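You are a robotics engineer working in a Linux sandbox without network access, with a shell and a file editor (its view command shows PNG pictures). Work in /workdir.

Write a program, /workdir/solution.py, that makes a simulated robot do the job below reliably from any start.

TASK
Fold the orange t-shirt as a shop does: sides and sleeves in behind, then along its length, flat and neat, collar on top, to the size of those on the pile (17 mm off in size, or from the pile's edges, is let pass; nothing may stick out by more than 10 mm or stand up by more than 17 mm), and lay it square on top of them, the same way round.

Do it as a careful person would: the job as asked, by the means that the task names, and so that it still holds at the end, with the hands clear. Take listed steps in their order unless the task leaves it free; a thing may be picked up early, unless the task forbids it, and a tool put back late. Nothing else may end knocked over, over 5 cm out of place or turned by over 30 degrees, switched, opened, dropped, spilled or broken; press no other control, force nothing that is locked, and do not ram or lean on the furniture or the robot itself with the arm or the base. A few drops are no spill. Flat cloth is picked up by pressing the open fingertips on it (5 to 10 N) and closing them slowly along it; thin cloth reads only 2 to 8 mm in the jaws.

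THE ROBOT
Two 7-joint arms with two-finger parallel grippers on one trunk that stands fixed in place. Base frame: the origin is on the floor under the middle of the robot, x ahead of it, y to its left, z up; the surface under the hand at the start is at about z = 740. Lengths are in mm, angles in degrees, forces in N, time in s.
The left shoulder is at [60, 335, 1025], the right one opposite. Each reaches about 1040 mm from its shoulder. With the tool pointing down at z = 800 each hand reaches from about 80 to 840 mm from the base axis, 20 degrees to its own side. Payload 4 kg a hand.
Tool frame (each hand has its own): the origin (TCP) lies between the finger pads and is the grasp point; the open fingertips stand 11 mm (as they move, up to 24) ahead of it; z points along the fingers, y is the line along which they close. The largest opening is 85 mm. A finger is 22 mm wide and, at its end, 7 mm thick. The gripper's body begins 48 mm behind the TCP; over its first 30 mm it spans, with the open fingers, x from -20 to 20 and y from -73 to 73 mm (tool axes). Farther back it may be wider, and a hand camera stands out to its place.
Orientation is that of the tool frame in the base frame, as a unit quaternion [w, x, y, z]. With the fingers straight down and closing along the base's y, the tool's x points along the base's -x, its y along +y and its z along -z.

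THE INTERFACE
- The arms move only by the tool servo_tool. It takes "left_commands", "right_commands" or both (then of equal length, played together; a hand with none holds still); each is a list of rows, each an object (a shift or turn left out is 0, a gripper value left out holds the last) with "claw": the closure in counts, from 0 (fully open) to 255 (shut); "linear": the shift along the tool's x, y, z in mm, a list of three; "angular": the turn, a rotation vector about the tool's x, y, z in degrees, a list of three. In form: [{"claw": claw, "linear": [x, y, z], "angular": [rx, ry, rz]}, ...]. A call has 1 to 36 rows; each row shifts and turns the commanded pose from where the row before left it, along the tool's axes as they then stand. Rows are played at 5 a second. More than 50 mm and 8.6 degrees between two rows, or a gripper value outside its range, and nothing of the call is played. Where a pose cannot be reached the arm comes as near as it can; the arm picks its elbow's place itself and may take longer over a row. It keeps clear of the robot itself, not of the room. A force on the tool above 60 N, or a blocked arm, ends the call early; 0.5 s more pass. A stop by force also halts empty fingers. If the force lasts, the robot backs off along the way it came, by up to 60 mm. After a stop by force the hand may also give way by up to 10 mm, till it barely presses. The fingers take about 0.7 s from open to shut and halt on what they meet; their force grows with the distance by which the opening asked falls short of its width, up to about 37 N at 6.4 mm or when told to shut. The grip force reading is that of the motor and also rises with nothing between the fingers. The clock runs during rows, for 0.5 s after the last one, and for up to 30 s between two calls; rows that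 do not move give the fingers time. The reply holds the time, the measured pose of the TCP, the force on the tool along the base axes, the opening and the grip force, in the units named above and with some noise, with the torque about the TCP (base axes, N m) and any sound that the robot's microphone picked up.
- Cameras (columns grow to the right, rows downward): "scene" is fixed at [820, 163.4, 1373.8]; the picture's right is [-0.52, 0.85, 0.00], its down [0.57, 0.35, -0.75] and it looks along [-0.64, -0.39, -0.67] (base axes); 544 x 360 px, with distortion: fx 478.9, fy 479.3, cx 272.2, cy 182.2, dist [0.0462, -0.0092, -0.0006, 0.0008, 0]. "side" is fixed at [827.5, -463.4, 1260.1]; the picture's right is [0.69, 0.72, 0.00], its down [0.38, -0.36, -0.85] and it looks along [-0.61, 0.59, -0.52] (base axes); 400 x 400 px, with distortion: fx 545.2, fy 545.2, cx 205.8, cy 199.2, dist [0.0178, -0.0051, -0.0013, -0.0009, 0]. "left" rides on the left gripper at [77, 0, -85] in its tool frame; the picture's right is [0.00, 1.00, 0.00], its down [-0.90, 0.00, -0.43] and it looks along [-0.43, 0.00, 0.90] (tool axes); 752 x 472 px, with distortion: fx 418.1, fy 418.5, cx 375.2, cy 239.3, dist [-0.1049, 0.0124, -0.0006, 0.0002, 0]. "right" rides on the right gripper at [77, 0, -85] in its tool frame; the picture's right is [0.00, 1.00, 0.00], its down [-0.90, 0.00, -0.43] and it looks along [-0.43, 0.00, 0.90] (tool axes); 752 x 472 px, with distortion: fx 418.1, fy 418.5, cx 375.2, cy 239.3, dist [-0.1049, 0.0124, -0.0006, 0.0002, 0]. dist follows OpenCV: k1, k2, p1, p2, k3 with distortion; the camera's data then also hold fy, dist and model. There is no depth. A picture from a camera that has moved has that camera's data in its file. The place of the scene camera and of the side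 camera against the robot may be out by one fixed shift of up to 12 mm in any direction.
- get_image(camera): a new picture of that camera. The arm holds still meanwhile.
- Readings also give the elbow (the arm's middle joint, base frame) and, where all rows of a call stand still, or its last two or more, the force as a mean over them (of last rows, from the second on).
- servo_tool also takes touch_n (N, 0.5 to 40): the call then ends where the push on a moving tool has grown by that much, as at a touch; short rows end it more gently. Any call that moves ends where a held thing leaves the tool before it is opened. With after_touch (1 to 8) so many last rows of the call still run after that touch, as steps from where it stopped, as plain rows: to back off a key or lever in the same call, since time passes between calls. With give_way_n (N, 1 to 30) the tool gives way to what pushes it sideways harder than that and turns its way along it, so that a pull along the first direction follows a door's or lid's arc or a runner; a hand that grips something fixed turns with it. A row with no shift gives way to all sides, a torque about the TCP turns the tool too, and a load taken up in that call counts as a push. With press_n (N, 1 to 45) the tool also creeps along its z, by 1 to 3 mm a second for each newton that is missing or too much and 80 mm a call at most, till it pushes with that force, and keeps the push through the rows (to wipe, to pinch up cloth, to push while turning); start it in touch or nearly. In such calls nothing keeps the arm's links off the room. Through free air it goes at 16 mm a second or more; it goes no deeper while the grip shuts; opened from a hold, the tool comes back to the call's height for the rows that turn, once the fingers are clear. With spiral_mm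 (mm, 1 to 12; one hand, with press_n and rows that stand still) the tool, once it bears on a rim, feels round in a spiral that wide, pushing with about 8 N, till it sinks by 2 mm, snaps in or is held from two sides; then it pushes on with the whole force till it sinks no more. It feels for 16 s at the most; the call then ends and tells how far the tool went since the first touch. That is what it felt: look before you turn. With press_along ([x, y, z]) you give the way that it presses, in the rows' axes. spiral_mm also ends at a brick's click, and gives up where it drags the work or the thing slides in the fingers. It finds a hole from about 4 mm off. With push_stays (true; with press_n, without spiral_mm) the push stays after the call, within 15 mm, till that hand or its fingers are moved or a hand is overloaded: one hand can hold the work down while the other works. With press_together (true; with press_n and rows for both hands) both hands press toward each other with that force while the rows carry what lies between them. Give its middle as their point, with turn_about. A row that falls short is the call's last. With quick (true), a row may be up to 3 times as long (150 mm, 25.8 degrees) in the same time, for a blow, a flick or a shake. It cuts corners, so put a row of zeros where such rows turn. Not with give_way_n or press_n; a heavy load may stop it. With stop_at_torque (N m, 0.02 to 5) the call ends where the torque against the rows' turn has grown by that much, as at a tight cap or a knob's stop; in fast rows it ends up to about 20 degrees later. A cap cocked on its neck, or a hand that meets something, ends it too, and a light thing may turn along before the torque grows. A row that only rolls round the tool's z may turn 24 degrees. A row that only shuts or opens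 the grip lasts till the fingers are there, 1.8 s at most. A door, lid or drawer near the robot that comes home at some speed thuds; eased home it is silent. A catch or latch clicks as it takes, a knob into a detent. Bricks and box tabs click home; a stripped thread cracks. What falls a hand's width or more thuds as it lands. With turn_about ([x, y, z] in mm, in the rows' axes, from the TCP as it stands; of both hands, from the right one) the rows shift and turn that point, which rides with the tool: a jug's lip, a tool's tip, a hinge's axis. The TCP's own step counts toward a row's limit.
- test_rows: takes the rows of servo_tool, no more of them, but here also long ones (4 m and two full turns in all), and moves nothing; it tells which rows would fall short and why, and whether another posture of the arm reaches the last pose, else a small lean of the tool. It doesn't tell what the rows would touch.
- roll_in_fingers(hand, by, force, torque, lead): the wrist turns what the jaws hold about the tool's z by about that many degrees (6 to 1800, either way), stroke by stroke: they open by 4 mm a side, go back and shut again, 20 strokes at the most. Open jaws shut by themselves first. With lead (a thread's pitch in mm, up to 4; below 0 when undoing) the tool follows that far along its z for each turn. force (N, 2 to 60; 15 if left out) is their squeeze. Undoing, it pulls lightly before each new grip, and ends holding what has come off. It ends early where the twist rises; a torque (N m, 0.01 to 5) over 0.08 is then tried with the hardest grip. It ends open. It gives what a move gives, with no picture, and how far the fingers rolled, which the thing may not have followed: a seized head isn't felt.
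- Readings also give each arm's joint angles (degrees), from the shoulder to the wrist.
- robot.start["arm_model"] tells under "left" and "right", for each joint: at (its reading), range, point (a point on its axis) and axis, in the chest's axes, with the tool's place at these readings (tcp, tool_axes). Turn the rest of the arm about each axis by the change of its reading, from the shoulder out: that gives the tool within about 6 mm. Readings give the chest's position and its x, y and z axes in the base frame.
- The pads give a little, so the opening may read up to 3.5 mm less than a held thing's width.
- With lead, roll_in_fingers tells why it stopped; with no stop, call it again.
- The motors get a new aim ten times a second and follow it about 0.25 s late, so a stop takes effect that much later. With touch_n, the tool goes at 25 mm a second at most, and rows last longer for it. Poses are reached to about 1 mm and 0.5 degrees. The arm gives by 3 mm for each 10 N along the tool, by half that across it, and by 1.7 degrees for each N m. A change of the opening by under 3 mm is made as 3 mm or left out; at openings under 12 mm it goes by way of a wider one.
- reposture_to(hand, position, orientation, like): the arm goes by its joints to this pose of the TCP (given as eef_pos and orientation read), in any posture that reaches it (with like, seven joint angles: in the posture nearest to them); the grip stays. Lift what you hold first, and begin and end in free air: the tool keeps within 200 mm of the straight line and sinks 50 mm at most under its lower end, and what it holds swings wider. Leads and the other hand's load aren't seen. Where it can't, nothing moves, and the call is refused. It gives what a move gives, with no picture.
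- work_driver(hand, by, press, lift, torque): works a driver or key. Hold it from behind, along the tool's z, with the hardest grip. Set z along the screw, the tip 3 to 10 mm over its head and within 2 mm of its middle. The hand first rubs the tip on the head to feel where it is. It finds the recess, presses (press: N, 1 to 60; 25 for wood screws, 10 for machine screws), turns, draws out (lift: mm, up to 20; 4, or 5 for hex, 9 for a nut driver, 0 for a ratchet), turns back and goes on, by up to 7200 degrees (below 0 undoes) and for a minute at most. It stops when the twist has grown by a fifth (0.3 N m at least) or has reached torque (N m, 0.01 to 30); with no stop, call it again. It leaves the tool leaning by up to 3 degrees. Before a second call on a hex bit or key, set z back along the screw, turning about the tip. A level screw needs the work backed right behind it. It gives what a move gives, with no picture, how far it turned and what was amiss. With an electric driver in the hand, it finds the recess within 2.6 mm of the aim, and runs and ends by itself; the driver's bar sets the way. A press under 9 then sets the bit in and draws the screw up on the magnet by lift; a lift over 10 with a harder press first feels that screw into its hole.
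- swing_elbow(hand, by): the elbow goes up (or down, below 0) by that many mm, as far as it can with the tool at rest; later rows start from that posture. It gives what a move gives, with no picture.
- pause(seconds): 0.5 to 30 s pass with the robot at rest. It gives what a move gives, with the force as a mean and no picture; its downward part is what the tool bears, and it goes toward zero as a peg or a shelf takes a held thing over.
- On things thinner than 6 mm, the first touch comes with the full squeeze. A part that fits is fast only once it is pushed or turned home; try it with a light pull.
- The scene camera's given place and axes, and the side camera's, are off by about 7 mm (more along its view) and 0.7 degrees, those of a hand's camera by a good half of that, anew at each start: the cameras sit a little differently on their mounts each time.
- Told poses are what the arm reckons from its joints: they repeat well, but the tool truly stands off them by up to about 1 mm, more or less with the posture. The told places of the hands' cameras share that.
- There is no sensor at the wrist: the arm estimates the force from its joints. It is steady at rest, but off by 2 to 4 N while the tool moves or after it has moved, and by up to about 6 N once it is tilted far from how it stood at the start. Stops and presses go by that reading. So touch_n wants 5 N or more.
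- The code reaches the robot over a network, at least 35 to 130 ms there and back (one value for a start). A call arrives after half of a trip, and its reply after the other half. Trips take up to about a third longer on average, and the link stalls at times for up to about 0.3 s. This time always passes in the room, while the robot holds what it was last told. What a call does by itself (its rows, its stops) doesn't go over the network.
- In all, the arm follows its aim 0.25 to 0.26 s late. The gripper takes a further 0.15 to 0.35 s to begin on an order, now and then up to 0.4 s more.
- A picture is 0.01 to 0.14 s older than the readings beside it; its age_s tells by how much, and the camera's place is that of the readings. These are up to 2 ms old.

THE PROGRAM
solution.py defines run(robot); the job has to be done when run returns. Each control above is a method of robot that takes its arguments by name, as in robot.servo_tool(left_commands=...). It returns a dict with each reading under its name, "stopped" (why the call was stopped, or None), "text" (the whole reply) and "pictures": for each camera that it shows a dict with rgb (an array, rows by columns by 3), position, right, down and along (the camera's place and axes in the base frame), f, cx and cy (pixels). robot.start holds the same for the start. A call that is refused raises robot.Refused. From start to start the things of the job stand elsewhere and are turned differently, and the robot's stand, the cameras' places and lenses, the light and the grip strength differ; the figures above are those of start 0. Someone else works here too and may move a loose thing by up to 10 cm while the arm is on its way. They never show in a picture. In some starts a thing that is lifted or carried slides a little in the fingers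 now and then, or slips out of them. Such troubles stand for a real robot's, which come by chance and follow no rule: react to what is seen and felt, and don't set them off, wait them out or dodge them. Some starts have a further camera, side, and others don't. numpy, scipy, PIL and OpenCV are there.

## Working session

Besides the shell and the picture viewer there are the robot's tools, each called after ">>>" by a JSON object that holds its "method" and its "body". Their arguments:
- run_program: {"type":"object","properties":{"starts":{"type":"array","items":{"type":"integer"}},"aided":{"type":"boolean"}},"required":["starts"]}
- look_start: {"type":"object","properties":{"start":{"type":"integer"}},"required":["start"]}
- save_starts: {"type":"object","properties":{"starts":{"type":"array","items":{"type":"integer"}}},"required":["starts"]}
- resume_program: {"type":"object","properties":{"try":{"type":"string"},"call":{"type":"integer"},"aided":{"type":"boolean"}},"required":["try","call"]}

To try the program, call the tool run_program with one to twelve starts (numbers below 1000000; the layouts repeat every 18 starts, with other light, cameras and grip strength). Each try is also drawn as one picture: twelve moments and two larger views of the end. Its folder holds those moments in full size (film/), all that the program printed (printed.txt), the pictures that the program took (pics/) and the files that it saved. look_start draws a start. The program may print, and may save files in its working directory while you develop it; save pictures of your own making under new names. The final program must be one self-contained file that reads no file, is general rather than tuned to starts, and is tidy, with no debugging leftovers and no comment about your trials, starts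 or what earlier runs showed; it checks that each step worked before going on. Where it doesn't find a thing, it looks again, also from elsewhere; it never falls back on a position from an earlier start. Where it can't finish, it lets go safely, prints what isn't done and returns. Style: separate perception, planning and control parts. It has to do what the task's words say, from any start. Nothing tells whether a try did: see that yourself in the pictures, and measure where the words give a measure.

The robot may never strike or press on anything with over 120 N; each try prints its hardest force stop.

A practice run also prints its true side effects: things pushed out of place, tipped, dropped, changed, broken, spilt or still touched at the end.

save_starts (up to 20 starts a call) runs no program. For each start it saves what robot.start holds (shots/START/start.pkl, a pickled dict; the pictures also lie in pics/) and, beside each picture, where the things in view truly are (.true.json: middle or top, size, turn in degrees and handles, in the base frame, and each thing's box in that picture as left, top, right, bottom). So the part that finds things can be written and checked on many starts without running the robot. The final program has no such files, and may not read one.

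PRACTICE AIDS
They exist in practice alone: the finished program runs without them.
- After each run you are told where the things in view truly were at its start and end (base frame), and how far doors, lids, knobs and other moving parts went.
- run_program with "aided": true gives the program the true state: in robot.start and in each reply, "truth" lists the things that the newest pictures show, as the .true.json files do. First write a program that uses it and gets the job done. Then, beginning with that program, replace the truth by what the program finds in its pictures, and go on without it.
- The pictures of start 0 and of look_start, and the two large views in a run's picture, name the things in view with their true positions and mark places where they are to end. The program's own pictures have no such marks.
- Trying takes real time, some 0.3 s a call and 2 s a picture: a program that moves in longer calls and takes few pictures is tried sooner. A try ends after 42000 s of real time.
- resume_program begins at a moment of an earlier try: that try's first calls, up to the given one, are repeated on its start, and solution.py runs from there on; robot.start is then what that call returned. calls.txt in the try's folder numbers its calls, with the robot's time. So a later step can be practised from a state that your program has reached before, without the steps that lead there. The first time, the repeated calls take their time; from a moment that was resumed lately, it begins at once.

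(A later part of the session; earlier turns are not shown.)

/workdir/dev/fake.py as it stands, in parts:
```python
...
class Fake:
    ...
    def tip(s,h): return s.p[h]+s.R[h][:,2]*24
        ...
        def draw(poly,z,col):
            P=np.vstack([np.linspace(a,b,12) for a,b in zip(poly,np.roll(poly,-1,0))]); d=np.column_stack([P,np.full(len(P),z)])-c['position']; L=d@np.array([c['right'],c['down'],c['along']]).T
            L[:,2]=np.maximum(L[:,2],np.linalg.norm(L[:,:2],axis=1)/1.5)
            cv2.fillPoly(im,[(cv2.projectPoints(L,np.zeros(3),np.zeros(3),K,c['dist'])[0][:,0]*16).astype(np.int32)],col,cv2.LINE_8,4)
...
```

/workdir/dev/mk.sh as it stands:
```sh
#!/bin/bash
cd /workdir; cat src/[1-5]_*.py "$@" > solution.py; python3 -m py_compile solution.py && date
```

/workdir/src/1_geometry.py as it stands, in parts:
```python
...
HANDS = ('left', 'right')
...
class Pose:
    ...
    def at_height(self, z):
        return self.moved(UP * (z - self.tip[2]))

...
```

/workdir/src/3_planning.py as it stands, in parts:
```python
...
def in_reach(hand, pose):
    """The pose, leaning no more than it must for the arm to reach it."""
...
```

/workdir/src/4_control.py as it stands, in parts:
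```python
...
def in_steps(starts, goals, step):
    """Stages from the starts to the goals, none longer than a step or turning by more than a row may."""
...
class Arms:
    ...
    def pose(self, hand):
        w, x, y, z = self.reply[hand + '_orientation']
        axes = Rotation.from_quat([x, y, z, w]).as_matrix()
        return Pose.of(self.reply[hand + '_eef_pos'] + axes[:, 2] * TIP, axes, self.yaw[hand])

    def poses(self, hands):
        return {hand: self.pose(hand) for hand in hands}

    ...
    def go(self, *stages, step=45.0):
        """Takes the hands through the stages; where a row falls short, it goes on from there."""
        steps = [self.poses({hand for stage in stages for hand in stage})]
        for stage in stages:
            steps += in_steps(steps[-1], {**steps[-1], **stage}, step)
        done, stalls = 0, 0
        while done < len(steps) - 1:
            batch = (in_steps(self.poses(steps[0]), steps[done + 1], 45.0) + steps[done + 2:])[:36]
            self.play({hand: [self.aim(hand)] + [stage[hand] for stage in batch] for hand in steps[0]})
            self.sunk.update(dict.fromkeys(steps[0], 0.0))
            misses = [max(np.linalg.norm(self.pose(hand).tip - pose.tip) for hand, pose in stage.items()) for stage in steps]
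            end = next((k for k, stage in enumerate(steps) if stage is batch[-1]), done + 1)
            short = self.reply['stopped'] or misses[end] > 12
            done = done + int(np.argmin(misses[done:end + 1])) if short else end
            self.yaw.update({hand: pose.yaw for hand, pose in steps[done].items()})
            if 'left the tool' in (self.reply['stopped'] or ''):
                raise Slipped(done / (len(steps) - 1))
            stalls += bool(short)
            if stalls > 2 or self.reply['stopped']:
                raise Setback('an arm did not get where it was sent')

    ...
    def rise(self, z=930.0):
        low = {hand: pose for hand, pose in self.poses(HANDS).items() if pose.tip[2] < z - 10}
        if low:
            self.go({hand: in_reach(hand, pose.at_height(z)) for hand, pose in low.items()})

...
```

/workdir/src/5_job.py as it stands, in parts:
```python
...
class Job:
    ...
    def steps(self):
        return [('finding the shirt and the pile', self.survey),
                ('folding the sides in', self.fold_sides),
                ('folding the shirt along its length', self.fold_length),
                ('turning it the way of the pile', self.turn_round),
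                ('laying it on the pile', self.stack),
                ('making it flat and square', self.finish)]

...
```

```bash
cd /workdir; cat src/5_job.py; cat dev/fake.py
```

```text
# ================================================================ the job

TRIES = 3
SIZE_TOLERANCE = 17.0
BUMP_TOLERANCE = 17.0


class Job:
    """Looks, acts and looks again, step by step."""

    def __init__(self, robot):
        self.arms = Arms(robot)
        self.mounts = {hand: np.zeros(6) for hand in HANDS}
        self.shirt = self.pack = self.pile = self.pile_top = None
        self.table = TABLE  # as the arms feel it

    def steps(self):
        return [('finding the shirt and the pile', self.survey),
                ('folding the sides in', self.fold_sides),
                ('folding the shirt along its length', self.fold_length),
                ('turning it the way of the pile', self.turn_round),
                ('laying it on the pile', self.stack),
                ('making it flat and square', self.finish)]

    # ---- looking

    def view(self, hand):
        return View(hand, self.arms.picture(hand), self.mounts[hand], self.arms.width(hand) > FULLY_OPEN - 5)

    def look(self, hand, place, height, aside=0.0):
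        """A view from over a place, with the other hand out of the way."""
        self.arms.rise()
        for each in HANDS:
            self.arms.untwist(each, parked(each))
        self.arms.go({each: viewpoint(hand, place, height, aside) if each == hand else parked(each) for each in HANDS})
        return self.view(hand)

    def find(self, name, hand, region_of, place, height):
        """The edges of a thing near a place. Where it is cut off or missing, looks again from elsewhere."""
        for aside in (0, 0, 120, -120):
            view = self.look(hand, place, height, aside)
            region = region_of(view, place[2])
            if region is not None:
                if region[1].mean() > 0.85:
                    return view.edges(region, place[2])
                place = vector(*view.on_plane(region[0], place[2]).mean(0), place[2])
            height += 50
        raise Failure(f'the {name} is not to be seen')

    def see_shirt(self, *guesses):
        """Looks at the shirt and takes the guess about its folds that fits best."""
        middle = guesses[0].frame.at(guesses[0].length / 2, 0, TABLE + 5)
        points = self.find('shirt', 'left', View.orange, middle, 415)
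        fits = [fit_shirt(guess, points) for guess in guesses]
        self.shirt, miss = min(fits, key=lambda fit: fit[1] + 0.3 * len(fit[0].folds))
        if miss > 6:
            raise Failure('the shirt lies rumpled')

    def see_pack(self, near, floor=TABLE):
        self.pack = fit_pack(self.find('shirt', 'right', View.orange, near.at(0, 0, floor + 11), 330), near.yaw)

    def see_pile(self, near):
        self.pile = fit_pack(self.find('pile', 'right', View.pile, vector(*near[:2], self.pile_top - 10), 310))

    def check_unmoved(self, thing, z, hands):
        if share_in_place([self.view(hand) for hand in hands], thing, z) < 0.4:
            raise Setback('the shirt has been moved')

    def is_folded(self, margin):
        return max(abs(self.pack.length - self.pile.length), abs(self.pack.width - self.pile.width)) < margin

    # ---- steps

    def survey(self):
        for sweep in range(TRIES):
            views = []
            for stage in survey_stages(sweep):
                self.arms.go(stage)
                views += [self.view(hand) for hand in HANDS]
            found = survey_shirt(views, TABLE + 2)
            pile = np.vstack([view.edges(view.pile(TABLE + 30), TABLE + 30) for view in views])
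            if found and found[2] < 2.5 and len(pile):
                self.shirt, self.mounts, _ = found
                return self.measure_pile(np.median(pile, 0))
        raise Failure('the shirt or the pile is not to be seen')

    def measure_pile(self, near):
        """Finds the pile's outline, and its height by a light touch."""
        self.pile_top = TABLE + 40
        for _ in range(TRIES):
            self.see_pile(near)
            near = self.pile.frame.origin
            self.arms.go({'right': in_reach('right', Pose(vector(*near, TABLE + 105), -180, width=0))})
            self.arms.press(['right'], 5, rows=24)
            if self.arms.pose('right').tip[2] > TABLE + 28:
                self.pile_top = lowest(self.arms.pose('right'))
                return self.see_pile(near)
        raise Failure('the pile is not to be felt')

    def fold_sides(self):
        place = folding_place(self.shirt, self.pile)
        first = -1 if self.shirt.frame.at(self.shirt.length / 2, 0)[1] > place.origin[1] else 1
        for side in (first, -first):
            line = side_fold_line(self.shirt, side, self.pile.width + 1)
            for _ in range(TRIES):
                before = self.shirt
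                self.attempt(self.fold_side, side, line, None if before.folds else place)
                self.see_shirt(self.shirt.folded(side, line), replace(before, frame=self.shirt.frame))
                if not side_grips(self.shirt, side):
                    break
            if side not in self.shirt.folds or np.abs(self.shirt.folds[side] - line).max() > 30:
                raise Failure('a side would not fold in')

    def fold_side(self, side, line, place):
        grips = side_grips(self.shirt, side)
        self.arms.go({hand: parked(hand) for hand in HANDS if hand not in grips})
        self.arms.approach(grips)
        self.check_unmoved(self.shirt, TABLE + 3, grips)
        self.arms.pinch(grips, 8, 7)
        poses = self.arms.poses(grips)
        self.table = np.mean([pose.tip[2] for pose in poses.values()]) - 2
        if place is not None:
            paths = drag_paths(poses, self.shirt.frame, place)
            self.arms.follow(paths)
            poses, self.shirt = {hand: path[-1] for hand, path in paths.items()}, replace(self.shirt, frame=place)
        self.lay_over(poses, side_fold_paths(poses, self.shirt, side, line, place is not None), 16, 0.55)

    def lay_over(self, starts, paths, opening, no_return):
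        """Follows a fold's arcs and lets go. After a slip the other hand ends the fold, or takes it back."""
        hand = next(iter(paths))
        way = (paths[hand][-1].tip - starts[hand].tip) * [1, 1, 0]
        way /= np.linalg.norm(way)
        try:
            self.arms.follow(paths)
        except Slipped as slip:
            print(f'Setback: {slip}.')
            row = round(slip.part * len(paths[hand]))
            if slip.part < no_return:
                paths = {hand: path[:row][::-1] + [starts[hand].at_height(TABLE + 12)] for hand, path in paths.items()}
                way = -way
            else:
                paths = {hand: path[row - 1:] for hand, path in paths.items()}
            self.arms.follow({hand: path if self.arms.holds(hand) else [pose.moved(UP * 40) for pose in path]
                              for hand, path in paths.items()})
        self.arms.let_go(way, opening, paths)

    def fold_length(self):
        for _ in range(TRIES):
            self.attempt(self.fold_collar_over)
            midline = self.shirt.midline
            self.see_pack(Frame(midline.at(self.pile.length / 2, 0)[:2], midline.yaw + 180))
            if self.is_folded(35):
                return
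            self.see_shirt(self.shirt)
        raise Failure('the collar end would not fold over')

    def fold_collar_over(self):
        grips = shoulder_grips(self.shirt)
        self.arms.approach(grips)
        self.check_unmoved(self.shirt, TABLE + 6, grips)
        self.arms.pinch(grips, 9, 10)
        poses = self.arms.poses(grips)
        self.lay_over(poses, length_fold_paths(poses, self.shirt, self.pile.length + 11), 20, 0.75)

    def turn_round(self):
        for _ in range(TRIES + 1):
            before = self.pack.frame
            self.attempt(self.tow)
            self.see_pack(self.pack.frame)
            if not self.is_folded(45):
                raise Failure('the folded shirt has come undone')
            if abs(self.pack.frame.yaw) < 25:
                return
        raise Failure('the folded shirt would not turn')

    def tow(self):
        grips, ahead = {'left': tow_grip(self.pack)}, tow_heading(self.pack)
        self.arms.go({'right': parked('right')})
        self.arms.approach(grips)
        self.check_unmoved(self.pack, TABLE + 12, grips)
        self.arms.pinch(grips, 8, 22)
        start = self.arms.pose('left')
        try:
            self.arms.follow({'left': tow_path(start, ahead)})
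        finally:
            end = self.arms.pose('left')
            self.pack.frame = Frame(end.tip[:2], ahead + end.yaw - start.yaw + 180).shifted(self.pack.length / 2 - 20, 0)
        self.arms.let_go(-self.pack.frame.u, TOW_BITE + 5, grips)

    def stack(self):
        for bite in CARRY_BITE + 4 * np.arange(TRIES + 1):
            self.see_pile(self.pile.frame.origin)
            if self.attempt(self.carry, bite):
                return
            self.see_pack(self.pack.frame)
            if not self.is_folded(45):
                raise Failure('the folded shirt has come undone')
        raise Failure('the folded shirt could not be carried')

    def carry(self, bite):
        start, goal = self.pack.frame, self.pile.frame
        grips, pitches = carry_grips(self.pack, goal, self.pile_top, bite)
        self.arms.go({'right': grips['right'].hovering(0).moved(UP * 220)})
        self.arms.approach(grips)
        self.check_unmoved(self.pack, TABLE + 12, grips)
        self.arms.pinch_stack(grips, 10, self.table)
        sling = Sling({hand: start.local(pose.tip) for hand, pose in self.arms.poses(grips).items()}, pitches)
        self.arms.go(*(sling.hanging(start, TABLE, height, 17) for height in (18, 28, 40)))
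        if any(share_left_lying(self.view(hand), start, *sling.spots[hand], SIDE[hand]) > 0.5 for hand in HANDS):
            self.set_down(sling, start, TABLE, 40)
            raise Setback('a hand missed the lower half of the folded shirt')
        height = self.pile_top + CARRY_RISE - TABLE
        way = [sling.hanging(start, TABLE, step) for step in np.linspace(60, height, 5)]
        way += [sling.hanging(frame, TABLE, height) for frame in start.glide(goal, 33)]
        self.arms.go(*way)
        if share_astray([self.view(hand) for hand in HANDS], self.pile, self.pile_top - 10) > 0.2:
            self.arms.go(*way[:3:-1])
            self.set_down(sling, start, TABLE, height)
            raise Setback('the pile has been moved')
        self.set_down(sling, goal, self.pile_top, CARRY_RISE)

    def set_down(self, sling, frame, floor, height):
        self.arms.go(*sling.laying(frame, floor, height))
        self.arms.go(*sling.letting_go(frame, floor))

    def finish(self):
        self.smooth((0, 55, -55), 55, 12)
        self.inspect()

    def smooth(self, stations, spread, stretch):
        """At each station along the shirt both hands press on it and draw it a little to the sides."""
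        frame, floor = self.pile.frame, self.pile_top
        self.arms.go(smoothing_poses(frame, floor, stations[0], spread + 30, 120))
        for u in stations:
            self.arms.go(*(smoothing_poses(frame, floor, u, spread, height) for height in (55, 35, 18)), step=25)
            self.arms.press(HANDS, 6)
            strokes = [(0, 0), (0.3, 0), (0.6, 0), (1, 0), (1, 5), (1, 15), (1, 42)]
            self.arms.play({hand: [pose.moved(frame.v * SIDE[hand] * stretch * part + UP * up) for part, up in strokes]
                            for hand, pose in self.arms.poses(HANDS).items()})

    def inspect(self):
        self.arms.rise()
        self.arms.go({'left': Pose(vector(420, 0, 980), 180)})
        self.see_pack(self.pile.frame, self.pile_top)
        views = [self.view('right')]
        for aside in (-70, 70):
            self.arms.go({'right': viewpoint('right', self.pack.frame.at(0, 0, self.pile_top + 18), 230, aside)})
            views.append(self.view('right'))
        return height_map(views, self.pack, self.pile_top)

    # ---- mishaps

    def attempt(self, step, *arguments):
        """Runs a step and tells whether it went through. If not, the hands end empty and clear."""
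        try:
            step(*arguments)
            return True
        except Setback as setback:
            print(f'Setback: {setback}.')
            self.put_down()
            return False

    def put_down(self):
        """Lowers whatever the hands hold onto what lies under them, opens them and draws them clear."""
        holding = {hand: pose for hand, pose in self.arms.poses(HANDS).items() if self.arms.holds(hand)}
        try:
            self.arms.go({hand: in_reach(hand, pose.at_height(min(pose.tip[2], self.floor_at(pose.tip) + 25)))
                          for hand, pose in holding.items()}, step=20)
        except Setback:
            pass
        self.arms.play({hand: [pose] + [pose.moved(UP * up, width=max(45, self.arms.width(hand))) for up in (2, 4, 6, 8, 25, 60)]
                        for hand, pose in self.arms.poses(HANDS).items()})

    def floor_at(self, place):
        over_pile = self.pile is not None and gap_to(self.pile.outline, self.pile.frame.local(place[None]))[0] < 40
        return self.pile_top if over_pile else TABLE


def run(robot):
    job = Job(robot)
    steps = job.steps()
    for index, (_, step) in enumerate(steps):
        try:
            step()
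        except (Failure, Setback, robot.Refused) as trouble:
            job.put_down()
            print(f'Stopped: {trouble}. Not done: ' + '; '.join(name for name, _ in steps[index:]) + '.')
            return
    print('The folded shirt lies on the pile.')
"""Crude stand-in robot (poses + drawn outlines), only to catch code errors before slow real tries."""
import sys, pickle, json, glob, os, numpy as np, cv2
from scipy.spatial.transform import Rotation as Rot
HALF=np.array([[0,166],[261,166],[247,203],[338,261],[404,140],[432,68],[446,53],[435,30],[431,0]],float)
PILE=np.array([[-111,0],[-110,70],[-100,88],[85,91],[98,62],[111,53],[99,25],[97,0]],float)
def whole(h): return np.vstack([h,h[-2::-1]*[1,-1]])
def rot(a): a=np.radians(a); return np.array([[np.cos(a),-np.sin(a)],[np.sin(a),np.cos(a)]])
def clip(poly,p,n):
    d=(poly-p)@n; out=[]
    for a,b,x,y in zip(poly,np.roll(poly,-1,0),d,np.roll(d,-1)):
        if x<=0: out.append(a)
        if x*y<0: out.append(a+(b-a)*x/(x-y))
    return np.array(out)
class Fake:
    class Refused(Exception): pass
    def __init__(s,n,miss=()):
        s.start=pickle.load(open(f'/workdir/shots/{n}/start.pkl','rb')); s.r={k:v for k,v in s.start.items() if k not in('pictures','arm_model')}
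        tr={t['name']:t for f in glob.glob(f'/workdir/shots/{n}/pics/*.true.json') for t in json.load(open(f))['things']}
        t=tr['orange t-shirt']; c=np.array(t['own_corners'])[:,:2]; o=(c[0]+c[1])/2; u=np.array(t['neck'][:2])-o
        s.polys=[whole(HALF)@rot(np.degrees(np.arctan2(u[1],u[0]))).T+o]; s.z=742
        t=tr['folded blue t-shirt']; s.pc=np.array(t['centre'][:2]); s.pR=rot(t['yaw']+90); s.pile=whole(PILE)@s.pR.T+s.pc
        s.p={};s.R={};s.w={};s.held={};s.yaw={}; s.pinches=0; s.miss=miss; s.calls=0; s.foldfrom=None
        for h in('left','right'):
            q=s.r[h+'_orientation']; s.p[h]=np.array(s.r[h+'_eef_pos']); s.R[h]=Rot.from_quat([*q[1:],q[0]]).as_matrix(); s.w[h]=85.; s.held[h]=False
    def tip(s,h): return s.p[h]+s.R[h][:,2]*24
    def reply(s):
        r=dict(s.r); r['text']=''; r['stopped']=None; r['pictures']={}
        for h in s.p:
            q=Rot.from_matrix(s.R[h]).as_quat(); r[h+'_eef_pos']=s.p[h].round(1).tolist(); r[h+'_orientation']=[q[3],*q[:3]]; r[h+'_width']=2.3 if s.held[h] else s.w[h]
            r[h+'_mean force']=[0,0,0]
        return r
    def move(s,f): s.polys=[f(p) for p in s.polys]
    def surface(s,xy):
        return 782 if cv2.pointPolygonTest(s.pile.astype(np.float32),tuple(map(float,xy)),False)>0 else 740
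    def servo_tool(s,left_commands=None,right_commands=None,press_n=None,**kw):
        cm={h:c for h,c in(('left',left_commands),('right',right_commands)) if c}; n={len(c) for c in cm.values()}; assert len(n)==1; n=n.pop(); assert 1<=n<=36
        json.dumps(cm); s.calls+=1
        for k in range(n):
            old={h:(s.tip(h),s.R[h]) for h in s.p}; hs=[h for h in s.p if s.held[h]]
            for h,c in cm.items():
                row=c[k]; l=np.array(row.get('linear',[0,0,0.])); a=np.array(row.get('angular',[0,0,0.]))
                lim=24 if not l.any() and not a[:2].any() else 8.6
                assert np.linalg.norm(l)<=(150 if kw.get('quick') else 50) and np.linalg.norm(a)<=(25.8 if kw.get('quick') else lim),(h,k,l,a)
                s.p[h]=s.p[h]+s.R[h]@l; s.R[h]=s.R[h]@Rot.from_rotvec(a,degrees=True).as_matrix()
                if press_n: s.p[h][2]+=s.surface(s.tip(h)[:2])+2-s.tip(h)[2]
                d=np.linalg.norm(s.p[h]-s.R[h][:,2]*309.5-[60,335 if h=='left' else -335,1025])
                if not 250<d<733: print('FAKE: out of reach',h,s.calls,k,round(d),s.tip(h))
                if s.tip(h)[2]<735: print('FAKE: under table',h,s.calls,k)
                if 'claw' in row:
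                    assert 0<=row['claw']<=255; w=85*(1-row['claw']/255)
                    if w<1 and s.w[h]>=1 and press_n:
                        s.pinches+=1; s.held[h]=s.pinches not in s.miss and any(cv2.pointPolygonTest(p.astype(np.float32),tuple(map(float,s.tip(h)[:2])),True)>-3 for p in s.polys)
                    if w>8 and s.held[h]:
                        if s.foldfrom and len(hs)==2:
                            a0=np.array([s.foldfrom[x] for x in hs]); a1=np.array([s.tip(x)[:2] for x in hs]); m=(a0+a1)/2; e=m[1]-m[0]; nn=np.array([e[1],-e[0]])/np.linalg.norm(e); nn*=np.sign(nn@(a0-a1).sum(0))
                            if np.linalg.norm(a0-a1,axis=1).min()>20:
                                new=[]
                                for p in s.polys:
                                    A,B=clip(p,m[0],nn),clip(p,m[0],-nn)
                                    if len(A)>2: new.append(A)
                                    if len(B)>2: new.append(B-2*np.outer((B-m[0])@nn,nn))
                                s.polys=new; s.z+=3
                        s.foldfrom=None; s.held[h]=False
                    s.w[h]=w
            hs=[h for h in hs if s.held[h]]
            if press_n and not hs and len(cm)==1 and s.w[list(cm)[0]]>50: hs=list(cm)
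            if len(hs)==2:
                if not s.foldfrom and s.z<750 and max(s.tip(h)[2] for h in hs)>756: s.foldfrom={h:old[h][0][:2] for h in hs}
                if not s.foldfrom:
                    a=np.array([old[h][0][:2] for h in hs]); b=np.array([s.tip(h)[:2] for h in hs]); an=lambda x:np.degrees(np.arctan2(*(x[1]-x[0])[::-1]))
                    s.move(lambda p:(p-a.mean(0))@rot(an(b)-an(a)).T+b.mean(0))
            elif len(hs)==1:
                h=hs[0]; dy=Rot.from_matrix(s.R[h]@old[h][1].T).as_rotvec(degrees=True)[2]
                s.move(lambda p:(p-old[h][0][:2])@rot(dy).T+s.tip(h)[:2])
        s.r['t']+=0.2*n+0.5
        return s.reply()
    def reposture_to(s,hand,position,orientation,like=None):
        json.dumps([position,orientation,like]); s.p[hand]=np.array(position); s.R[hand]=Rot.from_quat([*orientation[1:],orientation[0]]).as_matrix(); s.r['t']+=3; s.calls+=1; return s.reply()
    def pause(s,seconds): s.r['t']+=seconds; return s.reply()
    def test_rows(s,**k): return s.reply()
    def get_image(s,camera):
        s.calls+=1; r=s.reply()
        if camera not in s.p: r['pictures']={camera:s.start['pictures'][camera]}; return r
        c=dict(s.start['pictures'][camera]); R=s.R[camera]; c.update(position=s.p[camera]+R@[77,0,-85],right=R@[0,1,0.],down=R@[-.9026,0,-.4305],along=R@[-.4305,0,.9026])
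        im=np.full((472,752,3),(215,200,170),np.uint8); K=np.array([[c['f'],0,c['cx']],[0,c['fy'],c['cy']],[0,0,1]])
        def draw(poly,z,col):
            P=np.vstack([np.linspace(a,b,12) for a,b in zip(poly,np.roll(poly,-1,0))]); d=np.column_stack([P,np.full(len(P),z)])-c['position']; L=d@np.array([c['right'],c['down'],c['along']]).T
            L[:,2]=np.maximum(L[:,2],np.linalg.norm(L[:,:2],axis=1)/1.5)
            cv2.fillPoly(im,[(cv2.projectPoints(L,np.zeros(3),np.zeros(3),K,c['dist'])[0][:,0]*16).astype(np.int32)],col,cv2.LINE_8,4)
        draw(np.array([[0,-900],[190,-900],[190,900],[0,900.]]),740,(60,60,60))
        draw(s.pile,772,(60,85,105)); a=np.linspace(0,6.28,12)
        for x,y,q in((-55,25,28),(-20,-20,20),(-65,-25,17)): draw((np.column_stack([np.cos(a),np.sin(a)])*q+[x,y])@s.pR.T+s.pc,775,(230,215,190))
        z=s.z+s.surface(np.vstack(s.polys).mean(0))-740
        for p in s.polys: draw(p,z,(190,100,60))
        c['rgb']=np.clip(im+np.random.normal(0,2,im.shape),0,255).astype(np.uint8); r['pictures']={camera:c}; return r
if __name__=='__main__':
    os.makedirs('/tmp/fake',exist_ok=True); os.chdir('/tmp/fake'); g={'__name__':'sol'}; sys.path.insert(0,'/workdir'); import solution
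    for a in sys.argv[1:]:
        n,*miss=map(int,a.split(',')); print('== start',a); f=Fake(n,miss); solution.run(f)
        L=(np.vstack(f.polys)-f.pc)@f.pR; print('FAKE end: on pile frame',L.min(0),L.max(0),'t=%.0f calls=%d'%(f.r['t'],f.calls))
```

```bash
cd /workdir; python3 - <<'E'
import re
p='src/4_control.py'; s=open(p).read()
s=s.replace("""        steps = [self.poses({hand for stage in stages for hand in stage})]
        for stage in stages:
            steps += in_steps(steps[-1], {**steps[-1], **stage}, step)
        done, stalls = 0, 0
        while done < len(steps) - 1:""","""        steps = [self.poses({hand for stage in stages for hand in stage})]
        for stage in filter(None, stages):
            steps += in_steps(steps[-1], {**steps[-1], **stage}, step)
        done, stalls = 0, 0
        while done < len(steps) - 1:""")
s=s.replace("""        low = {hand: pose for hand, pose in self.poses(HANDS).items() if pose.tip[2] < z - 10}
        if low:
            self.go({hand: in_reach(hand, pose.at_height(z)) for hand, pose in low.items()})""","""        self.go({hand: in_reach(hand, pose.at_height(z)) for hand, pose in self.poses(HANDS).items() if pose.tip[2] < z - 10})""")
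open(p,'w').write(s)
p='src/5_job.py'; s=open(p).read()
s=s.replace("            before = self.pack.frame\n","")
open(p,'w').write(s)
p='dev/fake.py'; s=open(p).read()
s=s.replace("if w<1 and s.w[h]>=1 and press_n:","if w<1 and s.w[h]>=1 and s.tip(h)[2]<765:")
open(p,'w').write(s)
E
dev/mk.sh dev/tail.py; python3 dev/fake.py 11 2>&1 | tail -30
```

```text
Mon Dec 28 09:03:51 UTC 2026
== start 11
FOLDS [296.2  -0.1] -0.0 -1 [ 79.5 105.4]
FOLDS [295.4  -2.9] 0.4 -1 1 [ 78.4 106.4] [97.9 89.4]
PACK [363.7   5. ] 178.0  254 x 195 
PACK [477.7  17.9] -0.1  254 x 194 
Setback: a hand missed the lower half of the folded shirt.
PACK [477.9  17.7] -0.0  254 x 195 
Setback: a hand missed the lower half of the folded shirt.
PACK [478.1  17.9] 0.0  253 x 194 
Setback: a hand missed the lower half of the folded shirt.
PACK [478.2  17.8] -0.1  254 x 195 
Setback: a hand missed the lower half of the folded shirt.
PACK [477.5  18. ] 0.0  253 x 194 
Stopped: the folded shirt could not be carried. Not done: laying it on the pile; making it flat and square.
i1.00 i1.00 i1.00 i1.00 i1.00 l1.00 i1.00 l1.00 i1.00 l1.00 i1.00 l1.00
FAKE end: on pile frame [-211.   376.1] [ 53.4 587.4] t=280 calls=171
```

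```bash
cd /workdir; cat dev/job4.py
```

```text
def in_reach(hand, pose, far=718.0, near=275.0):
    """The pose, with its lean changed as little as needed to keep the wrist within the arm's range."""
    for _ in range(60):
        stretch = pose.stretch(hand)
        if near <= stretch <= far:
            break
        home = (SHOULDER[hand] - (pose.tcp - pose.axes[:, 2] * WRIST)) * [1, 1, 0]
        pose = replace(pose, lean=pose.lean + home / np.linalg.norm(home) * (0.7 if stretch > far else -0.7))
    return pose

class Job:
    def __init__(self, robot):
        self.A = Arms(robot); self.mounts = {h: np.zeros(6) for h in HANDS}

    def view(self, hand):
        return View(hand, self.A.pic(hand)[0], self.mounts[hand])

    def survey(self):
        A = self.A; views = []
        stages = [{'left': Pose(V(380, 200, 1180), 0, width=85), 'right': Pose(V(380, -280, 1180), 0, width=85)},
                  {'left': Pose(V(470, 200, 1150), 90, V(0, 15, 0)), 'right': Pose(V(470, -300, 1150), -90, V(0, -15, 0))},
                  {'left': Pose(V(620, 170, 1160), 180, V(-15, 0, 0)), 'right': Pose(V(620, -230, 1160), -180, V(-15, 0, 0))}]
        for st in stages:
            A.go(st); views += [self.view(h) for h in HANDS]
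        self.frame, self.half, self.mounts, miss = survey_shirt(views, 742)
        log('SURVEY', self.frame, repr(self.half), repr(self.mounts), miss)
        pts = []
        for v in views:
            b = v.pile(772)
            if b is not None and b[0] is not None: pts.append(v.on_plane(b[0][b[1]], 772))
        pts = np.vstack(pts); self.pile_at = (pts.min(0) + pts.max(0)) / 2; self.pile_left = np.percentile(pts[:, 1], 99)

    def look_pose(self, hand, at, height=420):
        return in_reach(hand, Pose(V(at[0] + 0.24 * height, at[1], TABLE + height), 180 * SIDE[hand], V(-15, 0, 0), 85))

    def park(self, hand):
        return Pose(V(480, SIDE[hand] * 400, 1050), 180 * SIDE[hand], width=85)

    def look(self, hand, at, height=420):
        other = 'left' if hand == 'right' else 'right'
        up = {h: self.A.pose(h).moved(UP * max(0, 930 - self.A.pose(h).tip[2])) for h in HANDS}
        up = {h: in_reach(h, p) for h, p in up.items()}
        if any(self.A.pose(h).tip[2] < 920 for h in HANDS): self.A.go(up)
        for h in HANDS:
            q = self.A.reply[h + '_joint angles']
            if abs(q[2]) > 35 or q[1] < 5: self.A.reposture(h, self.park(h))
        self.A.go({hand: self.look_pose(hand, at, height), other: self.park(other)}, tag='look')
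        return self.view(hand)

    def refit(self, folds):
        v = self.look('left', self.frame.at(225, 0))
        rays, seen = v.orange(745)
        self.frame, self.folds, miss = fit_folds(self.half, v.on_plane(thinned(rays, seen, 300), 745), self.frame, folds)
        print('FOLDS', self.frame.origin, '%.1f' % self.frame.yaw, self.folds, '%.1f' % miss); log('FOLDS', self.frame, self.folds, miss)

    def pinch(self, grips, out, w, press=8, above=9, approach=True, tries=3, shut=0):
        """grips: hand -> Pose of the inner finger's face on the cloth."""
        A = self.A
        outs = out if isinstance(out, dict) else {h: out for h in grips}
        across = {h: g.axes[:, 1] * np.sign(g.axes[:, 1] @ outs[h]) for h, g in grips.items()}
        at = {h: g.moved(across[h] * w / 2, width=w) for h, g in grips.items()}
        back = lambda d: {h: p.moved(-p.axes[:, 2] * d) for h, p in at.items()}
        if approach:
            if not A.go({h: in_reach(h, p.moved(UP * 150)) for h, p in at.items()}, back(50), tag='over'): A.go(back(50), tag='over')
        else: A.go(back(30), step=15, tag='over')
        A.go(back(above - 2), step=25, tag='down')
        rows = {}
        for h, p in at.items():
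            ws = np.linspace(w, shut, int(round(w / 6)) + 1)
            rows[h] = [{}] * 5 + [{'claw': claw_for(b), 'linear': (p.axes.T @ (-across[h] * (a - b) / 2)).tolist()} for a, b in zip(ws, ws[1:])] + [{'linear': [0, 0.01, 0]}] * 2
        A.send('pinch', rows, press_n=press)
        print('PINCH', {h: '%.1f z%.1f' % (A.width(h), A.pose(h).tip[2]) for h in grips})
        empty = [h for h in grips if A.width(h) < 0.8]
        if empty and tries > 1:
            A.pic(*empty)
            A.go({h: A.pose(h).moved(UP * 25, width=w) for h in empty}, step=12)
            self.pinch({h: grips[h].moved(-outs[h] * 5) for h in empty}, out, w + 8, press + 1, above, False, tries - 1)

    def arc(self, hand, start, way, D, rise, end_z, N, lean, power):
        path = []
        for k in range(1, N + 1):
            s = (1 - np.cos(np.pi * k / N)) / 2 * 0.7 + 0.3 * k / N
            tip = start.tip + way * D * s
            tip[2] = start.tip[2] + rise * max(np.sin(np.pi * s), 0) ** power + (end_z - start.tip[2]) * s
            path.append(in_reach(hand, Pose(tip, start.yaw, start.lean + way * lean * max(0, (s - 0.4) / 0.6))))
        return path

    def release(self, hands, way, w=16):
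        out = {}
        for h in hands:
            p = self.A.pose(h)
            out[h] = [in_reach(h, p.moved(way * a + UP * b, width=w)) for a, b in [(0, 1), (0, 2), (0, 3), (10, 6), (24, 16), (36, 45), (36, 90)]]
        self.A.follow(out, 'release')

    def fold_side(self, s, vf, goal=None):
        A = self.A; F = self.frame; G = goal or F
        far, near = ('left', 'right') if s > 0 else ('right', 'left')
        poly = whole(self.half); depth = 26
        us = {near: 25.0, far: self.half[3, 0] - 14}
        edge = {h: extent(poly, 1, u)[1] for h, u in us.items()}
        self.pinch({h: Pose(F.at(us[h], s * (edge[h] - depth), TABLE + 2), F.yaw + 180 * SIDE[h], F.v * s * 1) for h in us}, F.v * s, depth + 14)
        start = {h: A.pose(h) for h in us}; paths = {h: [] for h in us}
        if goal is not None:
            loc = {h: F.local(start[h].tip) for h in us}
            n = int(np.ceil(max(np.linalg.norm(G.at(*loc[h])[:2] - start[h].tip[:2]) for h in us) / 22)) + 1
            for k in range(1, n + 1):
                q = (1 - np.cos(np.pi * k / n)) / 2
                M = Frame(F.origin + (G.origin - F.origin) * q, F.yaw + (G.yaw - F.yaw) * q)
                for h in us: paths[h].append(Pose(M.at(*loc[h], TABLE + 10), M.yaw + 180 * SIDE[h]))
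            A.follow(paths, 'drag')
            start = {h: p[-1] for h, p in paths.items()}
        for h in us:
            fold = vf[0] + (vf[1] - vf[0]) * us[h] / 446
            D = 2 * (edge[h] - depth - 4 - fold) + ((5 if h == near else -8) if goal is None else (16 if h == near else -10))
            paths[h] = self.arc(h, replace(start[h], lean=np.zeros(3)), -G.v * s, D, 0.37 * D, TABLE + (16 if h == near else 20), 12, 22, 0.55)
        A.follow(paths, 'fold')
        self.release(us, -G.v * s)
        self.frame = G

    def fold_length(self, depth, tilt, leaf):
        A = self.A; F = self.frame; poly = whole(self.half); Lh = self.half[:, 0].max()
        grips = {}
        for h in HANDS:
            s = SIDE[h]; v = s * (self.folds[s][1] - 20); u = extent(poly, 0, v)[1]
            grips[h] = Pose(F.at(u - depth, v, TABLE + 4), F.yaw + 270 * s, F.v * s * 6).tipped(F.u, tilt)
            while grips[h].moved(F.u * (depth + 20) / 2 + UP * 30).stretch(h) > 726: grips[h] = grips[h].tipped(F.v * s, 1)
        self.pinch(grips, F.u, depth + 20, press=9, above=12)
        A.pic('left', 'right')
        start = {h: A.pose(h) for h in HANDS}
        D = 2 * (430 - depth - 4 - (Lh - leaf + 8)) + 9 + 16 + 30
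        mid = (self.folds[1] - self.folds[-1]) / 2
        S = Frame(F.at(0, mid[0])[:2], F.yaw + np.degrees(np.arctan2(mid[1] - mid[0], Lh)))
        paths = {h: self.arc(h, start[h], -S.u, D, 0.40 * D, TABLE + 24, 20, 22, 0.8) for h in HANDS}
        A.follow(paths, 'fold')
        self.release(HANDS, -S.u, 20)
        self.pack = Block(Frame(S.at(100, 0)[:2], S.yaw + 180), 0, 0, None)

    def see_pack(self, hand='right', z=752):
        v = self.look(hand, self.pack.frame.origin, 330)
        rays, seen = v.orange(z)
        self.pack = P = block_of(v.on_plane(rays, z), self.pack.frame.yaw)
        print('PACK', P.frame.origin, '%.1f  %.0f x %.0f' % (P.frame.yaw, P.length, P.width), seen.all()); log('PACK', P.frame, P.length, P.width)
        self.A.pic('scene', 'side')

    def see_pile(self):
        v = self.look('right', self.pile_at, 330)
        self.pile = P = block_of(v.on_plane(v.pile(772)[0], 772))
        print('PILE', P.frame.origin, '%.1f  %.0f x %.0f' % (P.frame.yaw, P.length, P.width)); log('PILE', P.frame, P.length, P.width)

    def turn_pack(self, depth, tilt, arm=160):
        A = self.A; P = self.pack; F = P.frame; h = 'left'
        ahead = wrap(F.yaw + 180); u0 = extent(P.outline, 0, 0)[0]
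        A.go({'right': self.park('right')})
        self.pinch({h: Pose(F.at(u0 + depth, 0, TABLE + 8), ahead + 90, -F.u * tilt)}, -F.u, depth + 14, above=24)
        p = A.pose(h); z = TABLE + 18
        pull = max(0.0, 405 + 2 * arm - p.tip[0]); n = int(pull / 25) + 2
        path = [in_reach(h, Pose(p.tip * [1, 1, 0] + UP * z + heading(ahead) * pull * k / n, p.yaw)) for k in range(1, n + 1)]
        pivot = path[-1].tip - heading(ahead) * arm
        for a in np.linspace(ahead, 180, 25)[1:]:
            path.append(in_reach(h, Pose(pivot + heading(a) * arm + heading(a - 90) * 10 + V(0, 10, 0), p.yaw + a - ahead)))
        path += [path[-1].moved(V(-10 * k, 0, 0)) for k in (1, 2)]
        A.follow({h: path}, 'tow')
        self.release([h], V(-1, 0, 0), depth + 5)
        self.pack.frame = Frame(path[-1].tip[:2] + [95, 0], 0.0)

    def hold(self, h, M, v, z, beta, alpha):
        base = Pose(M.at(0, v, z), M.yaw + 180 * SIDE[h], -M.u * beta)
        best = None
        for a in sorted(np.arange(-10, 56, 1.0), key=lambda a: abs(a - alpha)):
            p = base.tipped(M.v * SIDE[h], a); s = p.stretch(h); bad = max(s - 716, 270 - s, 0)
            if best is None or bad < best[0] - 1e-6: best = (bad, p)
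            if bad == 0: break
        return best

    def stereo(self, hand='right', z=770):
        c = self.pack.frame.origin
        for dy in (-70, 70):
            self.A.go({hand: in_reach(hand, Pose(V(c[0] + 0.24 * 230, c[1] + dy, z + 230), 180 * SIDE[hand], V(-15, dy / 6, 0), 85))}, tag='stereo'); self.A.pic(hand)

    def beta_for(self, M, places, alpha):
        return {'right': 0, 'left': next((b for b in range(0, 50, 2) if all(self.hold('left', M, v, z, b, alpha)[0] == 0 for v, z in places)), 50)}

    def carry(self, depth, tilt, alpha, sag, shut, letgo, rise=100):
        A = self.A; P = self.pack; F = P.frame; T = self.pile.frame; top = 782; du = -4
        half = P.width / 2 - depth
        beta = self.beta_for(Frame(T.at(du, 0)[:2], T.yaw), ((half - sag / 2, top + rise), (half, top + 10)), alpha)
        edges = dict(zip(('right', 'left'), extent(P.outline, 1, du)))
        print('BETA', beta['left'], np.round(list(edges.values())))
        grips = {h: self.hold(h, Frame(F.at(du + beta[h] / 5, 0)[:2], F.yaw), edges[h] - SIDE[h] * depth, TABLE + 9 + 0.18 * beta[h], beta[h], tilt)[1] for h in HANDS}
        self.pinch(grips, {h: F.v * SIDE[h] for h in HANDS}, depth + 14, press=9, above=20, shut=shut)
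        A.pic('left', 'right')
        loc = {h: F.local(A.pose(h).tip) for h in HANDS}
        def stage(M, z, floor, lean=alpha, pull=0):
            q = np.clip((z - floor - 10) / 45, 0, 1)
            return {h: self.hold(h, Frame(M.at(loc[h][0], 0)[:2], M.yaw), loc[h][1] + SIDE[h] * (pull - sag / 2 * q), z, beta[h], tilt + (lean - tilt) * (q if floor == TABLE else 1))[1] for h in HANDS}
        A.go(*[stage(F, z, TABLE) for z in np.linspace(750, top + rise, 9)[1:]], tag='lift'); A.pic('scene', 'side', 'left', 'right')
        n = int(np.linalg.norm(T.origin - F.origin) / 30) + 2
        over = [Frame(F.origin + (T.origin - F.origin) * q, F.yaw + (T.yaw - F.yaw) * q) for q in (1 - np.cos(np.linspace(0, np.pi, n + 1)[1:])) / 2]
        A.go(*[stage(M, top + rise, TABLE) for M in over], tag='carry'); A.pic('left', 'right')
        height, lean, pull, exits = letgo
        A.go(*[stage(T, z, top, alpha + (lean - alpha) * q, pull * q) for q, z in zip(np.linspace(0, 1, 10)[1:], np.linspace(top + rise, top + height, 10)[1:])], tag='lay'); A.pic('scene', 'side', 'left', 'right')
        print('WIDTHS', A.width('left'), A.width('right'))
        A.follow({h: [in_reach(h, A.pose(h).moved(T.v * SIDE[h] * a + UP * b, width=w)) for a, b, w in exits] for h in HANDS}, 'release')
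        self.pack.frame = T
        self.after()

    def after(self):
        A = self.A
        A.go({h: in_reach(h, A.pose(h).moved(UP * max(0, 930 - A.pose(h).tip[2]))) for h in HANDS})
        A.go({'left': Pose(V(420, 0, 980), 180)})
        self.see_pack('right', 800); self.stereo('right', 800)

    def touch(self, h, M, v, height, beta, alpha=30):
        p = self.hold(h, M, v, height + 5, beta, alpha)[1]
        return replace(p, tip=p.tip * [1, 1, 0] + UP * (height + 11 * abs(p.axes[2, 0]) + 7 * abs(p.axes[2, 1])), width=0)

    def smooth(self, stations, height, press=None, reach=100, hold=False):
        A = self.A; T = self.pack.frame; top = 782; first = True
        for u in stations:
            M = Frame(T.at(u, 0)[:2], T.yaw); beta = self.beta_for(M, ((35, top + 60), (35, top + 15)), 30)
            at = lambda v, z, hands=HANDS: {h: self.touch(h, M, SIDE[h] * v, top + z, beta[h]) for h in hands}
            if first: A.go(at(70, 130), tag='over'); first = False
            A.go(at(50, 60), at(35, 50), at(35, 30), at(35, height), tag='down', step=20)
            if press:
                rows = {h: [{}] * 3 + [{'linear': (A.pose(h).axes.T @ (M.v * SIDE[h] * 8)).tolist()}] * int((reach - 35) / 8) for h in HANDS}
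                A.send('stroke', rows, press_n=press)
            else:
                A.go(at(reach, height), tag='stroke', step=10)
            A.go({h: in_reach(h, A.pose(h).moved(UP * 25 + M.v * SIDE[h] * 5)) for h in HANDS}, at(reach - 10, 60), tag='up')
            A.pic('right')
        self.after()

def run(robot):
    J = Job(robot); A = J.A
    key = int(round(robot.start['left_eef_pos'][0]))
    R1 = (12, 30, 3, [(0, 0, 14)] * 3 + [(6, 1, 18), (14, 2, 20), (24, 3, 20), (34, 3, 20), (46, 4, 20), (55, 30, 20), (55, 80, 20)])
    R2 = (30, 40, 3, [(0, 0, 16)] * 3 + [(6, 2, 24), (16, 5, 24), (30, 10, 24), (45, 20, 24), (55, 60, 24)])
    R3 = (14, 52, 4, [(0, 0, 12)] * 3 + [(6, 2, 12), (14, 4, 12), (24, 7, 12), (34, 10, 12), (46, 14, 12), (55, 30, 12), (55, 80, 12)])
    ca, sm = {434: ((32, 9, 30, 25, 0, R1), dict(height=16, press=4, reach=85)), 498: ((32, 9, 40, 25, 0, R3), dict(height=12)), 497: ((32, 9, 40, 25, 0, R3), dict(height=12)),
              467: ((28, 9, 30, 10, 0, R2), dict(height=16)), 512: ((32, 9, 30, 25, 0, R3), dict(height=9)), 441: ((32, 9, 30, 25, 0, R1), dict(height=12)),
              492: ((32, 9, 35, 45, 7, R2), dict(height=14))}[key]
    J.survey(); J.see_pile(); F = J.frame
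    hem_x = max(min(F.at(0, s * 166)[0] for s in (1, -1)), 290)
    yc = max(0.0, J.pile_left + 185)
    s = -1 if F.at(200, 0)[1] > yc else 1
    G = Frame(V(hem_x, yc), 0.0)
    want = V(89, 94)
    J.fold_side(s, want, G)
    J.refit({s: (91, 91)})
    J.fold_side(-s, 2 * want - J.folds[s])
    J.refit({s: J.folds[s], -s: (91, 91)})
    J.fold_length(36, 3.5, 230)
    J.see_pack()
    J.turn_pack(36, 7)
    J.see_pack(); J.stereo('right', 760)
    J.carry(*ca)
    J.smooth((0, 50, -50), **sm)
```

```bash
cd /workdir; python3 - <<'E'
p='dev/fake.py'; s=open(p).read()
s=s.replace("        for p in s.polys: draw(p,z,(190,100,60))","        for p in s.polys:\n            if not(all(s.held.values()) and s.z>=750): draw(p,z,(190,100,60))")
open(p,'w').write(s)
E
python3 dev/fake.py 11 0 13 2>&1 | tail -40
```

```text
== start 11
FOLDS [296.2  -0. ] -0.0 -1 [ 79.5 105.5]
FOLDS [295.5  -3.2] 0.4 -1 1 [ 77.8 106.6] [98.3 89.8]
PACK [364.1   4.6] 178.0  253 x 193 
PACK [477.7  17.4] 0.0  253 x 194 
PACK [ 0.2 -0.2] 0.2  253 x 194 
MAP med 24 max 69 at [ 28.  -35.3]
The folded shirt lies on the pile.
i1.00 i1.00 i1.00 i1.00 i1.00 l0.00 l0.00 a0.00
FAKE end: on pile frame [-126.3  -96.8] [127.4  97.4] t=197 calls=120
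== start 0
FOLDS [290.1   0.2] -0.0 1 [ 79.9 106.1]
FOLDS [289.3   3.1] -0.4 1 -1 [ 77.4 106.9] [97.4 89.6]
PACK [357.2  -5. ] -178.0  254 x 193 
PACK [477.6  22. ] -0.0  253 x 194 
PACK [1.2 0.6] -0.0  254 x 193 
MAP med 26 max 69 at [ 51.6 -33.6]
The folded shirt lies on the pile.
i1.00 i1.00 i1.00 i1.00 i1.00 l0.00 l0.00 a0.00 i1.00 i1.00 i1.00 i1.00 i1.00 l0.00 l0.00 a0.00
FAKE end: on pile frame [-126.2  -96.7] [127.8  97.2] t=168 calls=108
== start 13
FOLDS [289.9  -0.1] -0.0 -1 [ 79.8 105.6]
FOLDS [289.1  -3.9] 0.5 -1 1 [ 76.2 106.6] [98.6 88.9]
PACK [358.2   4.5] 177.9  253 x 193 
PACK [477.4  16.7] -0.0  253 x 194 
PACK [ 0.4 -0.2] -0.1  252 x 193 
MAP med 24 max 69 at [ 43.3 -72.3]
The folded shirt lies on the pile.
i1.00 i1.00 i1.00 i1.00 i1.00 l0.00 l0.00 a0.00 i1.00 i1.00 i1.00 i1.00 i1.00 l0.00 l0.00 a0.00 i1.00 i1.00 i1.00 i1.00 i1.00 l0.00 l0.00 a0.00
FAKE end: on pile frame [-125.8  -97.2] [127.9  96.2] t=172 calls=111
```

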